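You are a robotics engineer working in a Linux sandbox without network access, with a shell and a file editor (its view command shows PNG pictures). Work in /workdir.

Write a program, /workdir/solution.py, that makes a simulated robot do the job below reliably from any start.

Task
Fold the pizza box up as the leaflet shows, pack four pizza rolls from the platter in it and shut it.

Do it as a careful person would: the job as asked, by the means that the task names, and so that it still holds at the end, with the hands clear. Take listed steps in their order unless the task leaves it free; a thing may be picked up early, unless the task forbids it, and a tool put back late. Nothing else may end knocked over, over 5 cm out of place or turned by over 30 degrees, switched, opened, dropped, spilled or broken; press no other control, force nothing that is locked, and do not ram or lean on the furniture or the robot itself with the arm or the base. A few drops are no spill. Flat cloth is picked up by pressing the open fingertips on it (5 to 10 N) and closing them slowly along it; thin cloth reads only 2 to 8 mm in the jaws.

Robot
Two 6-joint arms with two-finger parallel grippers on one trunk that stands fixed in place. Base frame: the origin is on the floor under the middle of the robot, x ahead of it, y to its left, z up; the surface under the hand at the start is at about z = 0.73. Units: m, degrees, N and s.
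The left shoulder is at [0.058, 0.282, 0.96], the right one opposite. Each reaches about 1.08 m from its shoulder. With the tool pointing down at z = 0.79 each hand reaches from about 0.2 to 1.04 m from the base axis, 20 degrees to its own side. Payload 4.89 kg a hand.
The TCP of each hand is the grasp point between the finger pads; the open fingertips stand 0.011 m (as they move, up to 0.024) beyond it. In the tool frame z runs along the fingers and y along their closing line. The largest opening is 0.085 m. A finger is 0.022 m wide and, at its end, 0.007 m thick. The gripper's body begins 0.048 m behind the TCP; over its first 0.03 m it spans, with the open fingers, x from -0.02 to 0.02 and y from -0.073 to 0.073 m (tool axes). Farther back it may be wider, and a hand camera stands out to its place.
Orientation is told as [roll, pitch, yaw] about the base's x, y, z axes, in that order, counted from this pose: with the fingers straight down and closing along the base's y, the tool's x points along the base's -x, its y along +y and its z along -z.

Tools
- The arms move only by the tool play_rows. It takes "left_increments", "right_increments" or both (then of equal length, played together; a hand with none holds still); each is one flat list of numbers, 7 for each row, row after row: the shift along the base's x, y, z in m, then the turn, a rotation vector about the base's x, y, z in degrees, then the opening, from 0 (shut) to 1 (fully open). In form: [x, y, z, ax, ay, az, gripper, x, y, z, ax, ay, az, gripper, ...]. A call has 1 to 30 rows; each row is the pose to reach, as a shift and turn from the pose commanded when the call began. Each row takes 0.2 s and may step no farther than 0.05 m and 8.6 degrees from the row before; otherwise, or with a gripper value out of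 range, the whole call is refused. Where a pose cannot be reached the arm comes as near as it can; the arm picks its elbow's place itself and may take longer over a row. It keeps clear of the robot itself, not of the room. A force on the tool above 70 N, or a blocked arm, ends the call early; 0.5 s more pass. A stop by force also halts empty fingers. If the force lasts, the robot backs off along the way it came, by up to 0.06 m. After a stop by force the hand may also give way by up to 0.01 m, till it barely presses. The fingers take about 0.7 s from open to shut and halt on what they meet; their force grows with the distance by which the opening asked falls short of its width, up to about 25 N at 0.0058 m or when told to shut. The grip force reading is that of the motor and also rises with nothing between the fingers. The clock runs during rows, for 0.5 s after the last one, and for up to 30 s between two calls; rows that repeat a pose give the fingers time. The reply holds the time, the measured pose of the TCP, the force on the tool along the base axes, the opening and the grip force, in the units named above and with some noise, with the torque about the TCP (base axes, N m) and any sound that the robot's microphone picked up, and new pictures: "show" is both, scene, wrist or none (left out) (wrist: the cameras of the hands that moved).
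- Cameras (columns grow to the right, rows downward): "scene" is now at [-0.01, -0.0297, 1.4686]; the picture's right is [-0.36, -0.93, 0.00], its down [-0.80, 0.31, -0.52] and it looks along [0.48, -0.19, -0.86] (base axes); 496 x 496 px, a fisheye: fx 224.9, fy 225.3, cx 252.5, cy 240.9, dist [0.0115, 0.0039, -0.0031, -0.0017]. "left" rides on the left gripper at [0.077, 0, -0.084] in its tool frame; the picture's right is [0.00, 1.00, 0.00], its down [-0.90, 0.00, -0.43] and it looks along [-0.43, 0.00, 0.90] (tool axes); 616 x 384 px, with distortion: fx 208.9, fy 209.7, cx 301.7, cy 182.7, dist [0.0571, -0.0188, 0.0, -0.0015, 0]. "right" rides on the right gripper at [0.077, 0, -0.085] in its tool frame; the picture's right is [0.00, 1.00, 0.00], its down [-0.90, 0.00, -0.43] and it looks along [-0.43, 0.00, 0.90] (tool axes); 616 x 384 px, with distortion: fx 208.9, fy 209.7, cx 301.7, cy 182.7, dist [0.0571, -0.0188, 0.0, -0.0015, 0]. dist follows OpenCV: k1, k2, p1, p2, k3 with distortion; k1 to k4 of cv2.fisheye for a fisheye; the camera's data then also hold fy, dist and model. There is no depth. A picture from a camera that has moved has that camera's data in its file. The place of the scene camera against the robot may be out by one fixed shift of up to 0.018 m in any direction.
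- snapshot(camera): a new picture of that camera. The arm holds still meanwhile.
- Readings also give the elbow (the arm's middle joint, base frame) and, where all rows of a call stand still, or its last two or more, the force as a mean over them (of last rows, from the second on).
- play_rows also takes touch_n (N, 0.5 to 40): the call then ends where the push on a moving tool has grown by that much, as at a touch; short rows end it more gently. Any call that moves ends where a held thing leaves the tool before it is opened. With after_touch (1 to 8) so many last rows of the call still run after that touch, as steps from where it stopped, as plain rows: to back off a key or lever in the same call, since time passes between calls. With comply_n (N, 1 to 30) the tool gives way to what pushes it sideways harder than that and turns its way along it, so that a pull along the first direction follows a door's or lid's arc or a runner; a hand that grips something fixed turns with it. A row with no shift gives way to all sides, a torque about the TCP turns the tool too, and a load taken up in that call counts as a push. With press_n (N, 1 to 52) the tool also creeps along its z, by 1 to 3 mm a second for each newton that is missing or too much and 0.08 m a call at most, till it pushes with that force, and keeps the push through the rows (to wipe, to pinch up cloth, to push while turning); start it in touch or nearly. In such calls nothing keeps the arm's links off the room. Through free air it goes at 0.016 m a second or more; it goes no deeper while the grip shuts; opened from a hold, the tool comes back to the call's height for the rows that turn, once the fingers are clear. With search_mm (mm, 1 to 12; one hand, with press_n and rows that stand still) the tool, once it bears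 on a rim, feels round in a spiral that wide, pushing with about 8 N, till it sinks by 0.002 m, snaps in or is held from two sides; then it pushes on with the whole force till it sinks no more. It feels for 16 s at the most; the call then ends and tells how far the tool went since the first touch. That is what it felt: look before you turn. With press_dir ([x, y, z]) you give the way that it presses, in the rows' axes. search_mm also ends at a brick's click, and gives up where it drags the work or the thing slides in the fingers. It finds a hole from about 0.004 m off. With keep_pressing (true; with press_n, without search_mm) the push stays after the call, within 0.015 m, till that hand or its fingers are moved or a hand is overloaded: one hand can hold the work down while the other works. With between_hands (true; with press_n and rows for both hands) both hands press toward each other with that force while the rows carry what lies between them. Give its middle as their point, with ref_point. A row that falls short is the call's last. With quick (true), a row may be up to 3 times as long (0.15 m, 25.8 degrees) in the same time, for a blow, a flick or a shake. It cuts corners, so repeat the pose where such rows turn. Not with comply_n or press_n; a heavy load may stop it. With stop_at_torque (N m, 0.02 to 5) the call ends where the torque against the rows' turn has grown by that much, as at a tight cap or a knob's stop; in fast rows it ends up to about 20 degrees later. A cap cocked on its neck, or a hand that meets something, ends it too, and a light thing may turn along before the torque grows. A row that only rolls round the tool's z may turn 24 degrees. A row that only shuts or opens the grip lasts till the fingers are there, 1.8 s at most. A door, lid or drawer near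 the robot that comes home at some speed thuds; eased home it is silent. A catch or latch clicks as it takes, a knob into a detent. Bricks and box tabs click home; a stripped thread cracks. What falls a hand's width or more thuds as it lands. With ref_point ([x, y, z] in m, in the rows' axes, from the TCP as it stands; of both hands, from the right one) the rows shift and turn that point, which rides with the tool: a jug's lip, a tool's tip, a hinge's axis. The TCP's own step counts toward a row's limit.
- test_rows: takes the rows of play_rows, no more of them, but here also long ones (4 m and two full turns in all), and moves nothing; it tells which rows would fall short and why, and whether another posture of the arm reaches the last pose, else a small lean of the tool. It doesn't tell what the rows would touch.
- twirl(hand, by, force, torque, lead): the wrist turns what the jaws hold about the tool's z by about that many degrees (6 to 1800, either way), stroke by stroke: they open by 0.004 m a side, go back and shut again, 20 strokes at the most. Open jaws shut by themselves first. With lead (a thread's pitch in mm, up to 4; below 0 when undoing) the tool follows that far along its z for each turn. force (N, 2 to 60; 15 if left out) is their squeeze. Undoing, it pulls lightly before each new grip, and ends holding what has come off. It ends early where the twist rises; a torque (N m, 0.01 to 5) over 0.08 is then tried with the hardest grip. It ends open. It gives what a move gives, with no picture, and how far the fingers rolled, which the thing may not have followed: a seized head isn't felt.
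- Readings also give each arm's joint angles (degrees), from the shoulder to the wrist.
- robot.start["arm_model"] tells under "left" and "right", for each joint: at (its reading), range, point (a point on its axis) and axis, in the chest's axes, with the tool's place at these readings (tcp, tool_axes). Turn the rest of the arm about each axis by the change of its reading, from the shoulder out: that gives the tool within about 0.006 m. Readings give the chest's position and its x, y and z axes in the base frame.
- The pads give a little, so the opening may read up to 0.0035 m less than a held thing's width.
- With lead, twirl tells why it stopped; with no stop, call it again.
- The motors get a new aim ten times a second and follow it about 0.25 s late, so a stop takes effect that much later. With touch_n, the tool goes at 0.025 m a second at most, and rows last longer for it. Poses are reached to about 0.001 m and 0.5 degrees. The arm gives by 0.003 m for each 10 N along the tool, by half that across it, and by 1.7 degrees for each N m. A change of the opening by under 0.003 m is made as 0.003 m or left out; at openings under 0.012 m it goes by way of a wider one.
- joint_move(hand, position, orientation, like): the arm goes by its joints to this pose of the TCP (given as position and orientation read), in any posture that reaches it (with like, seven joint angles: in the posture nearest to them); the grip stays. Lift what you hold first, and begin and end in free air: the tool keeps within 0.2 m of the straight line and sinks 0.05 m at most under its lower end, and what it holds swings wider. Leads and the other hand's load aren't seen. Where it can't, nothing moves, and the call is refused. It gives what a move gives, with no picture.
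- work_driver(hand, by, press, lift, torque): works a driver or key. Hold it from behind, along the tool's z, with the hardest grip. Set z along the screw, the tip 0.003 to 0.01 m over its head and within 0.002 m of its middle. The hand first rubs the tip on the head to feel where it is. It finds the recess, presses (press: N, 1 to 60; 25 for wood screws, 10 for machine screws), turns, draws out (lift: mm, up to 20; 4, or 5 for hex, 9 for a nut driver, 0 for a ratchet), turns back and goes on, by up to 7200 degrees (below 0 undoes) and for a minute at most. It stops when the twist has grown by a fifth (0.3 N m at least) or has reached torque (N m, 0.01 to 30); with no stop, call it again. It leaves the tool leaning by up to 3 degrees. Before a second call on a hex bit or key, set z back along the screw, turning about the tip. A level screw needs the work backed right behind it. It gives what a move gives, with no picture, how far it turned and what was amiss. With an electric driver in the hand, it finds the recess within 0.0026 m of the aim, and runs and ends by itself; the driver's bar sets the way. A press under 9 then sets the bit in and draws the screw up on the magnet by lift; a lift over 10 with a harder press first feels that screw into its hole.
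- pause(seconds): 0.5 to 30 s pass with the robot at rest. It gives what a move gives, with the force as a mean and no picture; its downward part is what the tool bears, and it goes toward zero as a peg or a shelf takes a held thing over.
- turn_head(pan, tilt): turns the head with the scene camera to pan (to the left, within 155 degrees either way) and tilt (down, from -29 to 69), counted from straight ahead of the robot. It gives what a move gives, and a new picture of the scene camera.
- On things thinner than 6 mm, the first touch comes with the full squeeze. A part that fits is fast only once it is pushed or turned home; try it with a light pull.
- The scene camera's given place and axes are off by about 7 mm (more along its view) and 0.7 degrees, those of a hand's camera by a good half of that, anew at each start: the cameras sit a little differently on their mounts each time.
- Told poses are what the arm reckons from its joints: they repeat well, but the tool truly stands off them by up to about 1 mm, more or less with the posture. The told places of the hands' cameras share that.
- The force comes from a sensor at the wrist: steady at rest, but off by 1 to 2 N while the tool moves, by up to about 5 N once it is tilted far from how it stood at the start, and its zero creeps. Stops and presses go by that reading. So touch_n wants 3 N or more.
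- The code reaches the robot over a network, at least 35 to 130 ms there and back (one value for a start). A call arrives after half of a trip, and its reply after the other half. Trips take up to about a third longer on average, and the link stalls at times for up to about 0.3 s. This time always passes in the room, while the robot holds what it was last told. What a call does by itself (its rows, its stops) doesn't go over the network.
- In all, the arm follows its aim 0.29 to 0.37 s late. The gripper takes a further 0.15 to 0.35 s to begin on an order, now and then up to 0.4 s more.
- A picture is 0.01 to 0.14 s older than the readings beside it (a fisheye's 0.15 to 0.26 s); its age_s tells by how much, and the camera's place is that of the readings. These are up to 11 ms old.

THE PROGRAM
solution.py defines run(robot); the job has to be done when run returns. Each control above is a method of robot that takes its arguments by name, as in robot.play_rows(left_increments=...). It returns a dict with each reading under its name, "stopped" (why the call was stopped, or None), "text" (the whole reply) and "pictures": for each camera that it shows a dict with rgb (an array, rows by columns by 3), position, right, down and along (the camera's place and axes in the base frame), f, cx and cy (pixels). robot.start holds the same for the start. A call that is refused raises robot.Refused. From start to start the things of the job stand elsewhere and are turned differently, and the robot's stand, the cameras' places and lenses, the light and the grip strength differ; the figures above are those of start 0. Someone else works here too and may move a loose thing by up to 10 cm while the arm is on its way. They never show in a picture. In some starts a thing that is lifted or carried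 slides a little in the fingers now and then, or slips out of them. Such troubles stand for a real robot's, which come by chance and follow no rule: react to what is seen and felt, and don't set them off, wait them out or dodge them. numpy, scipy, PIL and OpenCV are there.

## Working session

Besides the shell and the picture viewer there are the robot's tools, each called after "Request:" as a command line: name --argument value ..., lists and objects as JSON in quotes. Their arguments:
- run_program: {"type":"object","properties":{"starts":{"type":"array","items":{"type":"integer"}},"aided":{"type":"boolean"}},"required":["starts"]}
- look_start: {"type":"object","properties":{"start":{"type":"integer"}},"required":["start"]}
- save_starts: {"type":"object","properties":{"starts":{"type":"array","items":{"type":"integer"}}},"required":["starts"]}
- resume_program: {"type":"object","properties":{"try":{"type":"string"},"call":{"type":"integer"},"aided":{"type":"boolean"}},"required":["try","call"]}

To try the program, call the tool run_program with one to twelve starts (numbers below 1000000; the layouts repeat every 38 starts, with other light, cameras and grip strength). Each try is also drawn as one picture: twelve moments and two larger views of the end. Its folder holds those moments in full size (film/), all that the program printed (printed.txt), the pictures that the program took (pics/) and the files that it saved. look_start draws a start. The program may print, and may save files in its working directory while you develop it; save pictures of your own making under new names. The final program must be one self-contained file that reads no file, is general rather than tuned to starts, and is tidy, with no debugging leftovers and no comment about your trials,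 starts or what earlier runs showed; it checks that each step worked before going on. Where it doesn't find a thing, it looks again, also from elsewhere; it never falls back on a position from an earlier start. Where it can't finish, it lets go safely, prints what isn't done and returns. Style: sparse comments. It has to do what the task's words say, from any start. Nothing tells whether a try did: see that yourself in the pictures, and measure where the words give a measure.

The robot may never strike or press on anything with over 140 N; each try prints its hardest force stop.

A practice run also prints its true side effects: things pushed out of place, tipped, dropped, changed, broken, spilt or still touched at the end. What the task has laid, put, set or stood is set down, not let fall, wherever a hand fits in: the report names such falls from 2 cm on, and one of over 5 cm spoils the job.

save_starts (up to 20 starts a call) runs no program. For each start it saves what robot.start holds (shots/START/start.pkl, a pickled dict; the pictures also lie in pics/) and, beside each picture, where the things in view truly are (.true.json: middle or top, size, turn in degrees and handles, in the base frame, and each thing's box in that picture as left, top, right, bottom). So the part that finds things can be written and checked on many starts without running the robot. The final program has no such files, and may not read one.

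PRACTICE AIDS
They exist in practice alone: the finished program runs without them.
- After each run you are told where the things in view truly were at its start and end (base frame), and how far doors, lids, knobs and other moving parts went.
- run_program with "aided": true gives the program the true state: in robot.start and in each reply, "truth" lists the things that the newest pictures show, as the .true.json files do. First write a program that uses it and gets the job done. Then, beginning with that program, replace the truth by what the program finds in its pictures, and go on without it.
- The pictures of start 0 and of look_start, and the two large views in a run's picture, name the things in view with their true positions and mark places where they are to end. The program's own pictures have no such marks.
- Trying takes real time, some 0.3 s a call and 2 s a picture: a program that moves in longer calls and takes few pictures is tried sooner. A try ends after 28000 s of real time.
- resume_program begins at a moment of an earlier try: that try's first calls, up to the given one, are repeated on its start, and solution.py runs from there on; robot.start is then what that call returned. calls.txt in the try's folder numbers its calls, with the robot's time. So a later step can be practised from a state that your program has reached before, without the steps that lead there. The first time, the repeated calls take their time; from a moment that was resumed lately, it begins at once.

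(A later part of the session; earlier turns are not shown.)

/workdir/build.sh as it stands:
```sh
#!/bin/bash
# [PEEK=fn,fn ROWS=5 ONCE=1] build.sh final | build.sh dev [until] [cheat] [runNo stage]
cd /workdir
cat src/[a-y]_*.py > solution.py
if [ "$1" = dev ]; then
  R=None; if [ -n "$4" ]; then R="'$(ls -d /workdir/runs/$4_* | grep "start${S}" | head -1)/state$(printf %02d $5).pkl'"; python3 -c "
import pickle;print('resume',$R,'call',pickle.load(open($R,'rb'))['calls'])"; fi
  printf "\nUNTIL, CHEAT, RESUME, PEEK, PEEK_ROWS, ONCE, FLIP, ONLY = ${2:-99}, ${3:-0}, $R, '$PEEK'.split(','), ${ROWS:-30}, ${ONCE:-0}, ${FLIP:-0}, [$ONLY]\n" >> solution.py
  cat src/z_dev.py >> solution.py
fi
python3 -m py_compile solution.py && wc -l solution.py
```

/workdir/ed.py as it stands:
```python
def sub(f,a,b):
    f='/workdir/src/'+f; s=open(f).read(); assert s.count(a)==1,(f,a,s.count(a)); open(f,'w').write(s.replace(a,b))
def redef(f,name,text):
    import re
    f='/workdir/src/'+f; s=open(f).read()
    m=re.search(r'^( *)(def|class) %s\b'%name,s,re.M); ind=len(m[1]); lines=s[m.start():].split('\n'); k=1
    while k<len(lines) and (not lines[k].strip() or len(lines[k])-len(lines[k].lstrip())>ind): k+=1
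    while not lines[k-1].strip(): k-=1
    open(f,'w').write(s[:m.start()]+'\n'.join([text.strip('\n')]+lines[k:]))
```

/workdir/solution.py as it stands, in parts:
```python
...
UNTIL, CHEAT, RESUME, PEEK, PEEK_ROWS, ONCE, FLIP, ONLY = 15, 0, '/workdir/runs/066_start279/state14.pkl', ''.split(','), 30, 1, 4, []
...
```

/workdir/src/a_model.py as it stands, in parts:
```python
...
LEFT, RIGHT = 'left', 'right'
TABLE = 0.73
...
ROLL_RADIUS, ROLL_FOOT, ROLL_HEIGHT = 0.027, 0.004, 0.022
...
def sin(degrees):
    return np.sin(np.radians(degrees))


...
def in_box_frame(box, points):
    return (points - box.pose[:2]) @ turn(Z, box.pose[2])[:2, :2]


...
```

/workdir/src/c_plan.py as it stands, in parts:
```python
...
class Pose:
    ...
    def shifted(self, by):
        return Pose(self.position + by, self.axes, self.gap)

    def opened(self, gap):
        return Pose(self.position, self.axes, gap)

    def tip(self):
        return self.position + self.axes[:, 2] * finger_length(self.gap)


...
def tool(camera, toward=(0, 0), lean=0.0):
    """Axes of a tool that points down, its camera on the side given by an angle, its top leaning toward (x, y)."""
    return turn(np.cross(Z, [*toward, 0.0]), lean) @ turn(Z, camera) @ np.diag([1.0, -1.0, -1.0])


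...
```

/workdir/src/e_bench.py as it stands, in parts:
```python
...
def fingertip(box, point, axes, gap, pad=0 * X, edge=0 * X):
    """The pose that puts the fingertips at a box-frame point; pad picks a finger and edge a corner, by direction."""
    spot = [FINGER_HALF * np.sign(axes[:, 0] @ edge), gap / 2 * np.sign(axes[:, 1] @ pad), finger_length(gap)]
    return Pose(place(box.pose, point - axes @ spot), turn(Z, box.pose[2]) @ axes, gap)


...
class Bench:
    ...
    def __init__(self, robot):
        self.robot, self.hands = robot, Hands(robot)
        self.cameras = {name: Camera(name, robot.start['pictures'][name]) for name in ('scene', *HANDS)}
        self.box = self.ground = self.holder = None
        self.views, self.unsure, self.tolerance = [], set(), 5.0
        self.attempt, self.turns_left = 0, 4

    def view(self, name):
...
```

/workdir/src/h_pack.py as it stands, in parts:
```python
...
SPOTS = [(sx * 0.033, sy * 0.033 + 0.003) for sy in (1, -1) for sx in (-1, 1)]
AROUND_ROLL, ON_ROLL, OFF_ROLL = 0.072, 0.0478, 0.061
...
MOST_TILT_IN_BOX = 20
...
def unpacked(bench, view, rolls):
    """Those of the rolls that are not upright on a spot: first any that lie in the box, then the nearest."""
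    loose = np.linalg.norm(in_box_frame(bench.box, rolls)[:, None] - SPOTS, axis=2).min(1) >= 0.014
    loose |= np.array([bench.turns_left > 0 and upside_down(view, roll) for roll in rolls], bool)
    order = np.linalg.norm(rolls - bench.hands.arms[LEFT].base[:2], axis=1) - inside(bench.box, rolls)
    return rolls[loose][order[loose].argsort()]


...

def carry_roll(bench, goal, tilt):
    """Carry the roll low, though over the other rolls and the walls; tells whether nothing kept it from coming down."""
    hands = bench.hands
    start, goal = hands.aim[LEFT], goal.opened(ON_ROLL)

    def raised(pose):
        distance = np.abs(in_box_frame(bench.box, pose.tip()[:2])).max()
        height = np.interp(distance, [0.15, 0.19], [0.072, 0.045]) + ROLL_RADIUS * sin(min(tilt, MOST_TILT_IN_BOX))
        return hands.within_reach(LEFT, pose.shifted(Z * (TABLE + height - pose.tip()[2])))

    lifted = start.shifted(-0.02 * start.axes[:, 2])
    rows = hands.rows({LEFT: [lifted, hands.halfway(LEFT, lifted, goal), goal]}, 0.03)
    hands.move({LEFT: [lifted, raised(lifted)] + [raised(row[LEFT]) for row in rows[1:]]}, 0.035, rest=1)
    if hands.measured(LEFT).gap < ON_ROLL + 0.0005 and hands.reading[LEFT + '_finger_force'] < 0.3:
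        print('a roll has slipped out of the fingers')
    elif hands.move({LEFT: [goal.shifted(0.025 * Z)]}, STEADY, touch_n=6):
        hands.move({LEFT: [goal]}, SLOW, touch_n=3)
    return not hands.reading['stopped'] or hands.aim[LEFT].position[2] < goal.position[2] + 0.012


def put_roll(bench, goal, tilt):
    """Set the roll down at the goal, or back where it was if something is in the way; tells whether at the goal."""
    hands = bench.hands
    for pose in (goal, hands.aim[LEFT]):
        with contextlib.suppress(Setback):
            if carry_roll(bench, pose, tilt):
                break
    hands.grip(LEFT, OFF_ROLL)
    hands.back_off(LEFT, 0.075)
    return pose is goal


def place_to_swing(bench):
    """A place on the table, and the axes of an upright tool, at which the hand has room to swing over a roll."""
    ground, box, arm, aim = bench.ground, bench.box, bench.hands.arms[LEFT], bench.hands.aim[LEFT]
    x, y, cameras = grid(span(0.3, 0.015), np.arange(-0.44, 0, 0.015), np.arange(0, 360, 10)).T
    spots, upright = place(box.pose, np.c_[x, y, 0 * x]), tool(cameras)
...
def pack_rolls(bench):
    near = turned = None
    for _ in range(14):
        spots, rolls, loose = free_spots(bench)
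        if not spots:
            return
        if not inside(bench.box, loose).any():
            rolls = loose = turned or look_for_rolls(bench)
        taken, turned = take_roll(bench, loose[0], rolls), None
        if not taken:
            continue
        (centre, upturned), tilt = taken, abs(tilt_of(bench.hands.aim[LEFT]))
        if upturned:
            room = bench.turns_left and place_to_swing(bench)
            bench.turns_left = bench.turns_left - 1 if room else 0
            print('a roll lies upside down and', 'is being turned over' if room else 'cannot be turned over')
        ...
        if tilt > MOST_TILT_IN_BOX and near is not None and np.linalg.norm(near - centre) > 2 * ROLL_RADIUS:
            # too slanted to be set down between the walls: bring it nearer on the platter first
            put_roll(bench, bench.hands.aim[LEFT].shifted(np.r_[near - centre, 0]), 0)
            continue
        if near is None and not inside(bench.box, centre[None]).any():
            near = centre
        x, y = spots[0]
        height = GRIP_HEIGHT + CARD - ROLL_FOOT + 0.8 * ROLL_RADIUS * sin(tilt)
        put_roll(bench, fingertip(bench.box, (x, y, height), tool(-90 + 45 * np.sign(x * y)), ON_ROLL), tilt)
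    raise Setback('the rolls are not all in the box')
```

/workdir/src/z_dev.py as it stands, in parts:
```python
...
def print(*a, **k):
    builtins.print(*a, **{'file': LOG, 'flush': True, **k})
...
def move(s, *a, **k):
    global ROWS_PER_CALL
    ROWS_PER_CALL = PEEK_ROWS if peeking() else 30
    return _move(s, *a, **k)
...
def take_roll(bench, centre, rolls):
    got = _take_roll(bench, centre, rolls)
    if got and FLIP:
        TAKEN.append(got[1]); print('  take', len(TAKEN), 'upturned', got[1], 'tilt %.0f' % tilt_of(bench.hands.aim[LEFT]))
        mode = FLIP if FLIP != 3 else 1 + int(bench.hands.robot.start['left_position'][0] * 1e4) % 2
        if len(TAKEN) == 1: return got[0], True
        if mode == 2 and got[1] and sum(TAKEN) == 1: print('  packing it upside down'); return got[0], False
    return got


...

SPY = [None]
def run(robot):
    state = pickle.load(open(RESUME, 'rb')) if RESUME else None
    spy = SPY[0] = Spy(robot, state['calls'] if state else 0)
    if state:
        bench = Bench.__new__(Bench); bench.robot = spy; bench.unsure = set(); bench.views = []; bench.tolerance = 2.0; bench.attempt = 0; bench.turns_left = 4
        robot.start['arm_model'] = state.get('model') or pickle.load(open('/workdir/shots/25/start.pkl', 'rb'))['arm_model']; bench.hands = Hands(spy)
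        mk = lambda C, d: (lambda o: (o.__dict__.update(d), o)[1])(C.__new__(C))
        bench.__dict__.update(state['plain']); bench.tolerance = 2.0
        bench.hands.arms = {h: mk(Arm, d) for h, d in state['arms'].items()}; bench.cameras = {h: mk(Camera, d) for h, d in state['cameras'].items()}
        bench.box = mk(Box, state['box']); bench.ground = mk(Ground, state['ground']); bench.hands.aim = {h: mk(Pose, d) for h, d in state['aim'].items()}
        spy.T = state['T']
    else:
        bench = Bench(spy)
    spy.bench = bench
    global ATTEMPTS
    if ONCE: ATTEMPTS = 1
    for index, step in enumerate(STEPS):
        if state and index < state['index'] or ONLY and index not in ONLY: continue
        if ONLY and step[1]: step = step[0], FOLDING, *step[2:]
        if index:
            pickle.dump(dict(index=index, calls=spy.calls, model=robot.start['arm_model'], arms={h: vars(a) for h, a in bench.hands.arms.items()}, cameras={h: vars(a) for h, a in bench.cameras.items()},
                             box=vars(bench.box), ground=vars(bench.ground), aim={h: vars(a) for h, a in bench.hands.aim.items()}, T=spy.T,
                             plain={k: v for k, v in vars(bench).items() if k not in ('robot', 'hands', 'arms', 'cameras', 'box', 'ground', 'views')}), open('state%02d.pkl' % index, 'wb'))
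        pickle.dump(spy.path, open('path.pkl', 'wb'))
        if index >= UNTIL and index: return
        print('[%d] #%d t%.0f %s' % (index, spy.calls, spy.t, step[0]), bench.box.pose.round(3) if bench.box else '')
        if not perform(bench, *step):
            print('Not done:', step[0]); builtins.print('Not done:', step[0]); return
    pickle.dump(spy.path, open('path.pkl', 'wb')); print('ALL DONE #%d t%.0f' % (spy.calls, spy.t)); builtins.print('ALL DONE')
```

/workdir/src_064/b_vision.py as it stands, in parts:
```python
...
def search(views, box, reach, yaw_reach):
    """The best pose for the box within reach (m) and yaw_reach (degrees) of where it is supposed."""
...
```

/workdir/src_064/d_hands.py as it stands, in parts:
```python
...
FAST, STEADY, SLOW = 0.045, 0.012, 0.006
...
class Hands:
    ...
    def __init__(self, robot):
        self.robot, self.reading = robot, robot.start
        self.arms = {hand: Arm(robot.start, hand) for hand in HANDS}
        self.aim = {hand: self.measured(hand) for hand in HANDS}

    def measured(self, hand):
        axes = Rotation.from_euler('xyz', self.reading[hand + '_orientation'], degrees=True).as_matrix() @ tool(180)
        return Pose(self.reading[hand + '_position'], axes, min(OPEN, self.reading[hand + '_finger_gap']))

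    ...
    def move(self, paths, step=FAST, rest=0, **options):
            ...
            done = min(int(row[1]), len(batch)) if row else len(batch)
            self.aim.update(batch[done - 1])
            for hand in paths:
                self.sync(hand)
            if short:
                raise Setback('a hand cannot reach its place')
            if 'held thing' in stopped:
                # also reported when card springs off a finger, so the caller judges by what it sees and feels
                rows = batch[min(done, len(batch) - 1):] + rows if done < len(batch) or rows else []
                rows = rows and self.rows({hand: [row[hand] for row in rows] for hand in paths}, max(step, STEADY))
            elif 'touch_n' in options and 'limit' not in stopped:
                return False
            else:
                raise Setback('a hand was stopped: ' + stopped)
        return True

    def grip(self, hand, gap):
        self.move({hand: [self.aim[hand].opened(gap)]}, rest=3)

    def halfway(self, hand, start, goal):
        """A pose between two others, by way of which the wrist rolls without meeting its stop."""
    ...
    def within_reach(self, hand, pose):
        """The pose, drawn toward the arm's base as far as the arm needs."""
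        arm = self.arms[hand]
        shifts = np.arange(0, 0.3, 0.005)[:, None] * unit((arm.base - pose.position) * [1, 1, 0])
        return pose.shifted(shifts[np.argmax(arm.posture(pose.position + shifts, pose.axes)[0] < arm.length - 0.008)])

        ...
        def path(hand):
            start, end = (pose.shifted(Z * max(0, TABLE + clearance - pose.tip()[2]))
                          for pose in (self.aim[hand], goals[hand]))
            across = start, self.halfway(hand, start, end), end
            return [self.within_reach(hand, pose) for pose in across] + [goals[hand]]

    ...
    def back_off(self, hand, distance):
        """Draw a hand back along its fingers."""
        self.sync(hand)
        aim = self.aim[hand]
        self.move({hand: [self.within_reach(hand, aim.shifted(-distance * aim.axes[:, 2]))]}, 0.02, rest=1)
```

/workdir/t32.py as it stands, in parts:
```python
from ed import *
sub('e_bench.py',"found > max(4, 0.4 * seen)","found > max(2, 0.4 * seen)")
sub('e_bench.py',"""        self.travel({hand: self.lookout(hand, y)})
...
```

View /workdir/tmp/b.png

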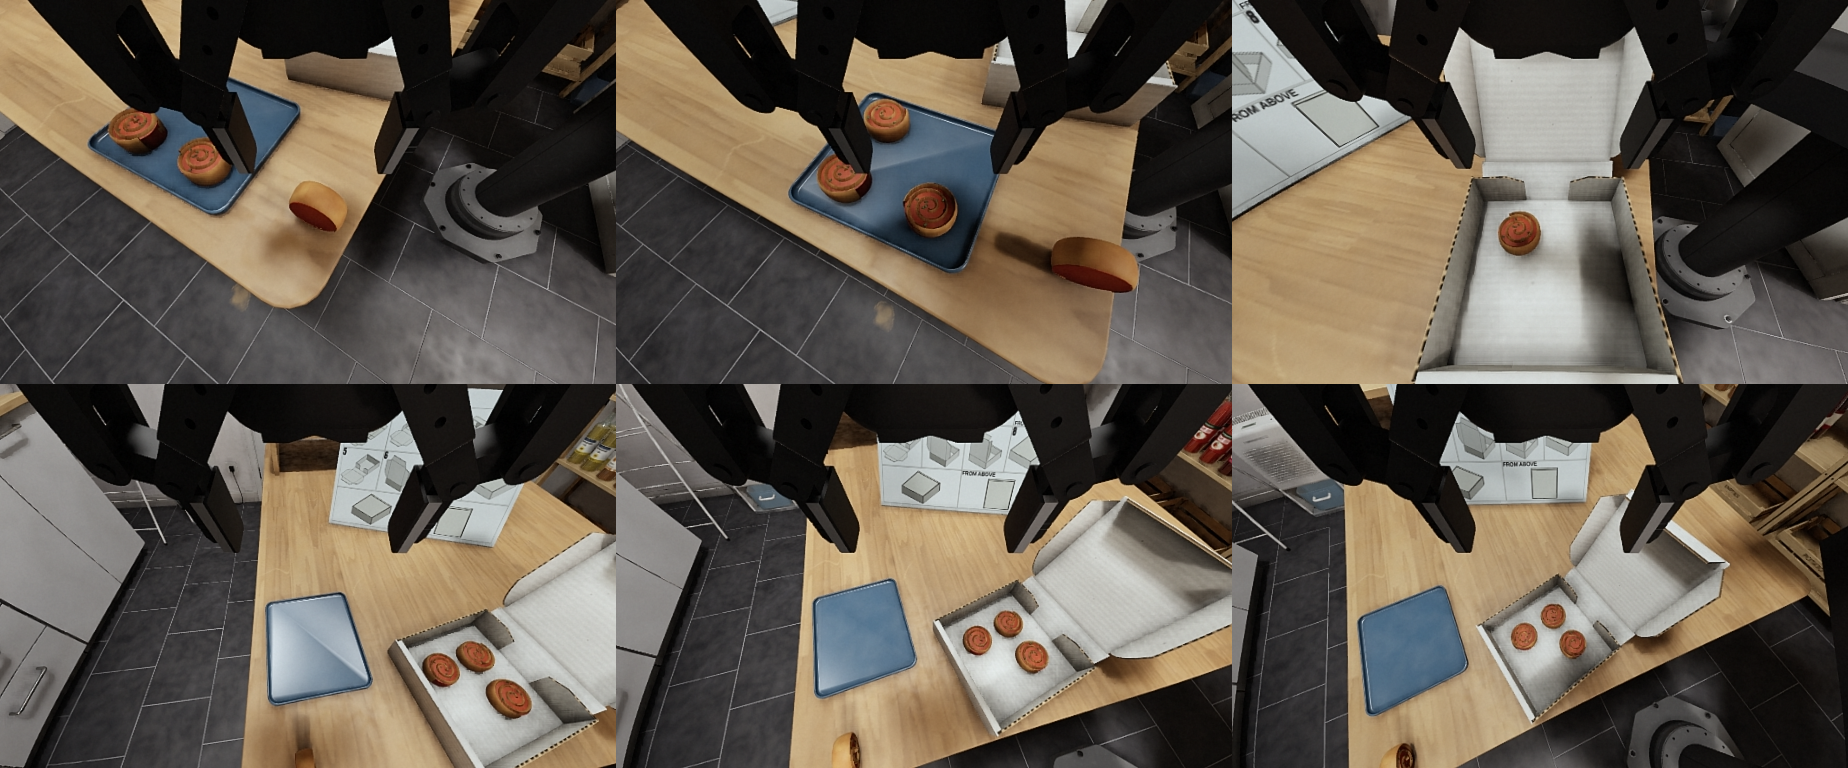

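```bash
cd /workdir && python3 - <<'E'
import glob,re,numpy as np
hi=[];lo=[];em=[]
for f in sorted(glob.glob('runs/059_*/moves.txt')+glob.glob('runs/06[123678]_*/moves.txt')):
    for l in open(f):
        m=re.search(r'L\(\S+ \S+ (\S+)\) F\([^)]*\) g(\S+) f(\S+)',l)
        if not m: continue
        z,g,F=map(float,m.groups())
        if 'carry_roll' in l:
            (hi if z>27 else lo).append(F)
            if F<.75: print(f[5:18],l[:5],z,g,F,'held thing' in l,'stopped' in l)
        elif 'put_roll.back_off' in l: em.append(F)
for a in hi,lo,em: print(len(a),np.percentile(a,[0,1,5,50,95,99,100]))
E
```

```text
059_start90/m #311  13.3 44.0 0.1 False False
059_start98/m #308  71.9 48.9 0.2 False False
059_start98/m #309  32.7 48.9 0.2 False False
061_start158/ #278  81.1 47.6 0.0 True True
061_start158/ #279  81.1 47.6 0.1 False False
061_start162/ #319  78.5 47.9 0.0 True True
061_start162/ #320  79.8 47.9 0.1 False False
068_start279/ #319  71.8 48.5 0.0 True True
068_start279/ #320  32.5 48.5 0.0 False False
068_start279/ #321  25.0 48.5 0.0 False True
068_start279/ #322  45.0 48.5 0.1 False False
068_start279/ #323  33.3 48.5 0.0 False False
068_start279/ #324  8.4 48.5 0.0 False False
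458 [0.    0.057 1.285 2.3   3.6   4.4   4.6  ]
233 [0.    0.324 1.36  2.3   3.54  4.    4.6  ]
228 [0.  0.  0.  0.1 0.2 0.2 0.2]
```

```bash
cd /workdir && for a in "059_start90 30[5-9]|31[0-3]" "059_start98 30[4-9]|31[0-2]" "061_start158 27[4-9]" "061_start162 31[5-9]"; do set -- $a; echo $1; grep -E "^#($2) " runs/$1/moves.txt | sed -E 's/ R\([^)]*\) F\([^)]*\) g[0-9.]+//; s/\(left hand\)//' | cut -c1-135; done; for a in 059_start98:310 061_start158:279 061_start162:320; do grep "free_spots\|look_for_rolls" runs/${a%:*}/log.txt | grep -v "free_spots [0-9]" | awk -v n=${a#*:} '{k=substr($1,2)+0; if(k>n&&c++<2)print}'; done
```

```text
059_start90
#305 t597 take_roll.grip_roll L(-275.0 -257.0 12.4) F(-1.0 0.6 0.1) g49.3 f2.5 stopped in row 1 : the held thing left the tool; the com
#306 t598 grip_roll.wait L(-275.0 -257.0 12.4) F(-0.9 0.5 0.4) g49.3 f2.4
#307 t600 grip_roll.wait L(-275.0 -257.0 12.4) F(-0.9 0.5 0.1) g49.3 f1.3
#308 t601 grip_roll.wait L(-275.0 -257.0 12.4) F(-0.9 0.3 0.0) g49.3 f2.6
#309 t606 put_roll.carry_roll L(32.9 -30.7 80.0) F(-0.6 0.4 0.5) g49.3 f2.5
#310 t608 put_roll.carry_roll L(33.2 -29.6 38.1) F(-0.7 0.6 0.1) g49.3 f2.2
#311 t610 put_roll.carry_roll L(33.3 -29.7 13.3) F(-0.1 0.3 0.7) g44.0 f0.1
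#312 t612 put_roll.grip L(33.3 -29.7 16.2) F(-0.0 0.4 0.5) g60.8 f0.1
#313 t613 put_roll.back_off L(33.4 -30.1 91.8) F(-0.4 0.3 0.4) g61.1 f0.0
059_start98
#304 t597 take_roll.grip_roll L(-114.4 -547.4 8.5) F(-0.3 -0.5 -0.2) g48.9 f1.7 stopped in row 1 : the held thing left the tool; the co
#305 t598 grip_roll.wait L(-114.4 -547.5 8.6) F(-0.1 -0.6 -0.2) g48.9 f0.9
#306 t599 grip_roll.wait L(-114.4 -547.5 8.6) F(-0.2 -0.5 -0.2) g48.9 f0.8
#307 t600 grip_roll.wait L(-114.4 -547.5 8.6) F(-0.2 -0.5 -0.1) g48.9 f0.5
#308 t605 put_roll.carry_roll L(-32.3 -29.5 71.9) F(-0.3 -1.1 -0.3) g48.9 f0.2
#309 t608 put_roll.carry_roll L(-32.7 -29.7 32.7) F(-0.7 -0.5 0.3) g48.9 f0.2
#310 t610 put_roll.carry_roll L(-32.2 -29.8 7.5) F(-0.3 -0.5 0.2) g48.9 f0.9
#311 t611 put_roll.grip L(-33.2 -30.5 10.4) F(0.0 -0.1 0.5) g61.5 f0.0
#312 t613 put_roll.back_off L(-33.3 -30.5 85.2) F(0.0 -0.6 0.0) g61.5 f0.1
061_start158
#274 t556 take_roll.grip_roll L(-249.6 -246.4 12.6) F(-0.5 0.4 2.1) g48.7 f2.5
#275 t557 grip_roll.wait L(-249.6 -246.4 12.6) F(-0.7 0.3 1.9) g48.7 f2.6
#276 t558 grip_roll.wait L(-249.6 -246.4 12.6) F(-0.9 0.3 2.2) g48.7 f2.6
#277 t559 grip_roll.wait L(-249.6 -246.4 12.6) F(-0.6 0.3 2.3) g48.7 f3.1
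#278 t562 put_roll.carry_roll L(-133.8 -130.7 81.1) F(-1.0 -0.4 -0.2) g47.6 f0.0 stopped in row 8 : the held thing left the tool; the c
#279 t564 put_roll.carry_roll L(-32.7 -29.9 81.1) F(-0.2 -0.2 -0.4) g47.6 f0.1
061_start162
#315 t636 take_roll.grip_roll L(-168.0 -459.1 12.0) F(0.1 0.3 2.4) g49.0 f2.8
#316 t638 grip_roll.wait L(-168.0 -459.1 11.9) F(0.2 0.1 2.9) g48.6 f2.0
#317 t639 grip_roll.wait L(-168.0 -459.1 11.9) F(-0.1 0.0 3.0) g48.6 f2.1
#318 t640 grip_roll.wait L(-168.0 -459.1 11.9) F(-0.2 -0.0 2.9) g48.6 f2.6
#319 t644 put_roll.carry_roll L(-1.7 -105.0 78.5) F(0.1 -0.2 0.6) g47.9 f0.0 stopped in row 19 : the held thing left the tool; the comm
  #315 t616 free_spots (34 40)e2 (-34 -30)e3 (-28 36)e3
  #317 t620 look_for_rolls (-116 -628)e2
  #284 t570 free_spots (32 36)e1 (-30 35)e2
  #286 t574 look_for_rolls (-251 -329)e2 (-174 -181)e5
  #325 t652 free_spots (33 35)e2 (-33 -31)e1 (-33 37)e1
  #327 t657 look_for_rolls
```

```bash
cd /workdir && export OMP_NUM_THREADS=1 && echo "held-thing stops in carries:" && grep -h "carry_roll.*held thing" runs/059_*/moves.txt runs/06[123678]_*/moves.txt | wc -l; cat > tmp/e.py <<'E'
import sys; sys.path.insert(0,'/workdir')
from ed import *
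f='h_pack.py'
sub('d_hands.py',"        self.robot, self.reading = robot, robot.start\n","        self.robot, self.reading, self.lost = robot, robot.start, False\n")
sub('d_hands.py',"                rows = batch[min(done","                self.lost = True\n                rows = batch[min(done")
sub('e_bench.py',"        self.attempt, self.turns_left = 0, 4\n","        self.attempt, self.turns_left, self.seated = 0, 4, []\n")
sub(f,'''    """Those of the rolls that are not upright on a spot: first any that lie in the box, then the nearest."""
    loose = np.linalg.norm(in_box_frame(bench.box, rolls)[:, None] - SPOTS, axis=2).min(1) >= 0.014
''','''    """Those of the rolls that do not lie upright where one was set down: first any in the box, then the nearest."""
    offsets = in_box_frame(bench.box, rolls)[:, None] - np.reshape(bench.seated, (-1, 2))
    loose = (np.linalg.norm(offsets, axis=2) >= 0.014).all(1)
''')
sub(f,'''def carry_roll(''','''def has_slipped(hands):
    return hands.lost and hands.reading[LEFT + '_finger_force'] < 0.3


def carry_roll(''')
sub(f,'''    if hands.measured(LEFT).gap < ON_ROLL + 0.0005 and hands.reading[LEFT + '_finger_force'] < 0.3:
        print('a roll has slipped out of the fingers')
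    elif hands.move({LEFT: [goal.shifted(0.025 * Z)]}, STEADY, touch_n=6):
''','''    if not has_slipped(hands) and hands.move({LEFT: [goal.shifted(0.025 * Z)]}, STEADY, touch_n=6):
''')
redef(f,'put_roll','''
def put_roll(bench, goal, tilt):
    """Set the roll down at the goal, or back where it was if something is in the way; tells whether at the goal."""
    hands = bench.hands
    hands.lost = False
    for pose in (goal, hands.aim[LEFT]):
        with contextlib.suppress(Setback):
            if carry_roll(bench, pose, tilt) or has_slipped(hands):
                break
    slipped = has_slipped(hands)
    if slipped:
        print('a roll has slipped out of the fingers')
    hands.grip(LEFT, OFF_ROLL)
    hands.back_off(LEFT, 0.075)
    return pose is goal and not slipped
''')
sub(f,'''        if not spots:
            return
''','''        if not spots:
            return
        bench.seated = [spot for spot in bench.seated if spot not in spots]
''')
sub(f,'''        put_roll(bench, fingertip(bench.box, (x, y, height), tool(-90 + 45 * np.sign(x * y)), ON_ROLL), tilt)
''','''        if put_roll(bench, fingertip(bench.box, (x, y, height), tool(-90 + 45 * np.sign(x * y)), ON_ROLL), tilt):
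            bench.seated.append((x, y))
''')
sub('z_dev.py',"bench.turns_left = 4\n","bench.turns_left = 4; bench.seated = []\n")
sub('z_dev.py',"SPY = [None]\n",'''_has_slipped, CARRIES = has_slipped, []
def has_slipped(hands):
    if FLIP == 5 and traceback.extract_stack()[-2].name == 'carry_roll':
        CARRIES.append(1)
        if len(CARRIES) in (1, 5): print('  dropping it'); hands.grip(LEFT, OFF_ROLL); hands.lost = True
    return _has_slipped(hands)


SPY = [None]
''')
sub('z_dev.py',"    if got and FLIP:\n","    if got and 0 < FLIP < 5:\n")
E
python3 tmp/e.py; S=279 FLIP=5 ONCE=1 ./build.sh dev 15 0 066 14
```

```text
held-thing stops in carries:
10
resume /workdir/runs/066_start279/state14.pkl call 274
2064 solution.py
```

Request:
resume_program --try "066_start279" --call 274 --aided true

```text
start 279: the program ran to its end; ended at 726 s after 107 calls; force stops 0; side effects: pizza roll was dropped, not set down; pizza roll was dropped, not set down; pizza roll was let fall 6 cm into its place; pizza roll was let fall 6 cm into its place; picture: runs/069_start279/film.png
truly, at the start (base frame, m): pizza box middle [0.632, -0.299, 0.731], turned 123.0 degrees; pizza roll middle [0.827, -0.013, 0.745], turned 118.0 degrees; pizza box inside top [0.631, -0.3, 0.733], turned 123.0 degrees; pizza roll middle [0.896, -0.074, 0.745], turned -102.0 degrees; pizza roll middle [0.951, -0.011, 0.745], turned -172.0 degrees; pizza roll middle [0.883, 0.05, 0.745], turned 48.0 degrees; pizza box back wall middle [0.534, -0.363, 0.731], turned to -0.0 degrees (shut 90.0, open 0.0); pizza box right back ear middle [0.473, -0.269, 0.731], turned to 0.0 degrees (shut 90.0, open 0.0); pizza box lid middle [0.44, -0.424, 0.731], turned to 0.0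 degrees (shut 90.0, open 0.0); pizza box right lid wing middle [0.382, -0.34, 0.731], turned to 0.0 degrees (shut 90.0, open 0.0); pizza box right side middle [0.571, -0.205, 0.731], turned to 0.0 degrees (shut 90.0, open 0.0); pizza box left back ear middle [0.595, -0.457, 0.731], turned to 0.0 degrees (shut 90.0, open 0.0); pizza box left lid wing middle [0.493, -0.511, 0.731], turned to 0.0 degrees (shut 90.0, open 0.0); pizza box left side middle [0.693, -0.393, 0.731], turned to 0.0 degrees (shut 90.0, open 0.0); pizza box lid flap middle [0.35, -0.483, 0.731], turned to 0.0 degrees (shut 90.0, open 0.0); pizza box front wall middle [0.731, -0.236, 0.731], turned to -0.0 degrees (shut 90.0, open 0.0)
truly, at the end (base frame, m): pizza box middle [0.649, -0.11, 0.731], turned 148.0 degrees; pizza roll middle [0.657, -0.156, 0.744], turned 10.0 degrees; pizza box inside top [0.648, -0.112, 0.733], turned 148.0 degrees; pizza roll middle [0.602, -0.123, 0.744], turned 24.0 degrees; pizza roll middle [0.693, -0.101, 0.744], turned -161.0 degrees; pizza roll middle [0.637, -0.065, 0.744], turned 75.0 degrees; pizza box lid flap middle [0.544, -0.277, 0.925], turned to 92.8 degrees (shut 90.0, open 0.0); pizza box wall top middle [0.696, -0.035, 0.783], turned to 81.4 degrees (shut 90.0, open 0.0); pizza box right side middle [0.575, -0.065, 0.757], turned to 89.9 degrees (shut 90.0, open 0.0); pizza box left side middle [0.722, -0.156, 0.757], turned to 90.0 degrees (shut 90.0, open 0.0); pizza box right back ear middle [0.552, -0.155, 0.757], turned to 88.3 degrees (shut 90.0, open 0.0); pizza box left back ear middle [0.651, -0.217, 0.757], turned to 87.8 degrees (shut 90.0, open 0.0); pizza box inner wall middle [0.694, -0.039, 0.758], turned to 97.7 degrees (shut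 90.0, open 0.0); pizza box lid middle [0.557, -0.257, 0.841], turned to 18.5 degrees (shut 90.0, open 0.0); pizza box front wall middle [0.697, -0.032, 0.757], turned to 89.5 degrees (shut 90.0, open 0.0); pizza box back wall middle [0.59, -0.204, 0.749], turned to 41.7 degrees (shut 90.0, open 0.0)
truly, parts that move: pizza box back wall turns from 90 (shut) to 0 (open) degrees: -0 at the start, -0 to 41.7 on the way, 41.7 at the end; pizza box right back ear turns from 90 (shut) to 0 (open) degrees: 0 at the start, 0 to 88.3 on the way, 88.3 at the end; pizza box lid turns from 90 (shut) to 0 (open) degrees: 0 at the start, 0 to 18.5 on the way, 18.5 at the end; pizza box right lid wing turns from 90 (shut) to 0 (open) degrees: 0 at the start, 0 to 62.8 on the way, 62.8 at the end; pizza box right side turns from 90 (shut) to 0 (open) degrees: 0 at the start, 0 to 89.9 on the way, 89.9 at the end; pizza box left back ear turns from 90 (shut) to 0 (open) degrees: 0 at the start, 0 to 87.9 on the way, 87.8 at the end; pizza box left lid wing turns from 90 (shut) to 0 (open) degrees: 0 at the start, 0 to 65.7 on the way, 65.7 at the end; pizza box left side turns from 90 (shut) to 0 (open) degrees: 0 at the start, 0 to 90 on the way, 90 at the end
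```

```bash
cd /workdir && cut -c1-130 runs/069_start279/log.txt | grep -v "free_spots [0-9]" | head -60
```

```text
[14] #274 t559 pack the rolls [  0.648  -0.108 148.447]
  #277 t561 free_spots
  #279 t565 look_for_rolls (-100 -175)e1 (-189 -161)e2 (-204 -243)e1 (-112 -257)e3
  pattern #279 0.0250 look_for_rolls [-189. -161.]
  #281 t568 take_roll (-100 -175)e1 (-189 -161)e2 (-204 -243)e1 (-112 -257)e3
  dropping it
a roll has slipped out of the fingers
  #294 t589 free_spots (-29 36)e3
  #296 t592 take_roll (-31 35)e2
  #311 t615 free_spots (-30 36)e3
  #313 t619 look_for_rolls (-189 -161)e2 (-203 -243)e1 (-111 -258)e3 (-31 35)e2
  pattern #313 0.0243 look_for_rolls [-189. -161.]
  #315 t621 take_roll (-205 -244)e2 (-112 -256)e3 (-191 -162)e2
  #329 t644 free_spots (34 36)e3 (-31 35)e2
  #331 t647 look_for_rolls (-204 -243)e1 (-189 -161)e2 (-31 35)e2
  pattern #331 0.0236 look_for_rolls [-189. -161.]
  #333 t650 take_roll (-189 -161)e2 (-204 -243)e1
  #347 t673 free_spots (34 36)e3 (-34 -33)e3 (-31 35)e2
  #349 t677 look_for_rolls (-203 -243)e1 (-31 35)e2 (-32 -23)e7
  #351 t679 take_roll (-204 -246)e3
  dropping it
a roll has slipped out of the fingers
  #365 t702 free_spots (34 36)e3 (-32 -32)e3 (-31 35)e2 (32 -32)e3
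  #367 t705 take_roll (30 -33)e1 (-34 -33)e3 (-31 35)e2 (33 35)e3
  #381 t726 free_spots (34 36)e3 (34 -28)e2 (-32 -32)e3 (-31 35)e2
```

```bash
cd /workdir && export OMP_NUM_THREADS=1 && cat > tmp/e.py <<'E'
import sys; sys.path.insert(0,'/workdir')
from ed import *
f='h_pack.py'
redef(f,'carry_roll','''
def carry_roll(bench, goal, tilt):
    """Carry the roll low, though over the other rolls and the walls; tells whether nothing kept it from coming down."""
    hands = bench.hands
    start, goal = hands.aim[LEFT], goal.opened(ON_ROLL)

    def off_centre(pose):
        return np.abs(in_box_frame(bench.box, pose.tip()[:2])).max()

    def raised(pose):
        over_box = 0.072 if max(off_centre(start), off_centre(goal)) > 0.042 else 0.042
        height = np.interp(off_centre(pose), [0.15, 0.19], [over_box, 0.045])
        height += ROLL_RADIUS * sin(min(tilt, MOST_TILT_IN_BOX))
        return hands.within_reach(LEFT, pose.shifted(Z * (TABLE + height - pose.tip()[2])))

    lifted = start.shifted(-0.02 * start.axes[:, 2])
    rows = hands.rows({LEFT: [lifted, hands.halfway(LEFT, lifted, goal), goal]}, 0.03)
    across = [raised(lifted)] + [raised(row[LEFT]) for row in rows[1:]] + [raised(goal)]
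    hands.move({LEFT: [lifted, *across, goal.shifted(0.03 * Z)]}, 0.035, rest=1)
    if not has_slipped(hands):
        hands.move({LEFT: [goal]}, SLOW, touch_n=3)
    return not hands.reading['stopped'] or hands.aim[LEFT].position[2] < goal.position[2] + 0.012
''')
E
python3 tmp/e.py; FLIP=3 ./build.sh dev 99 0
```

```text
2069 solution.py
```

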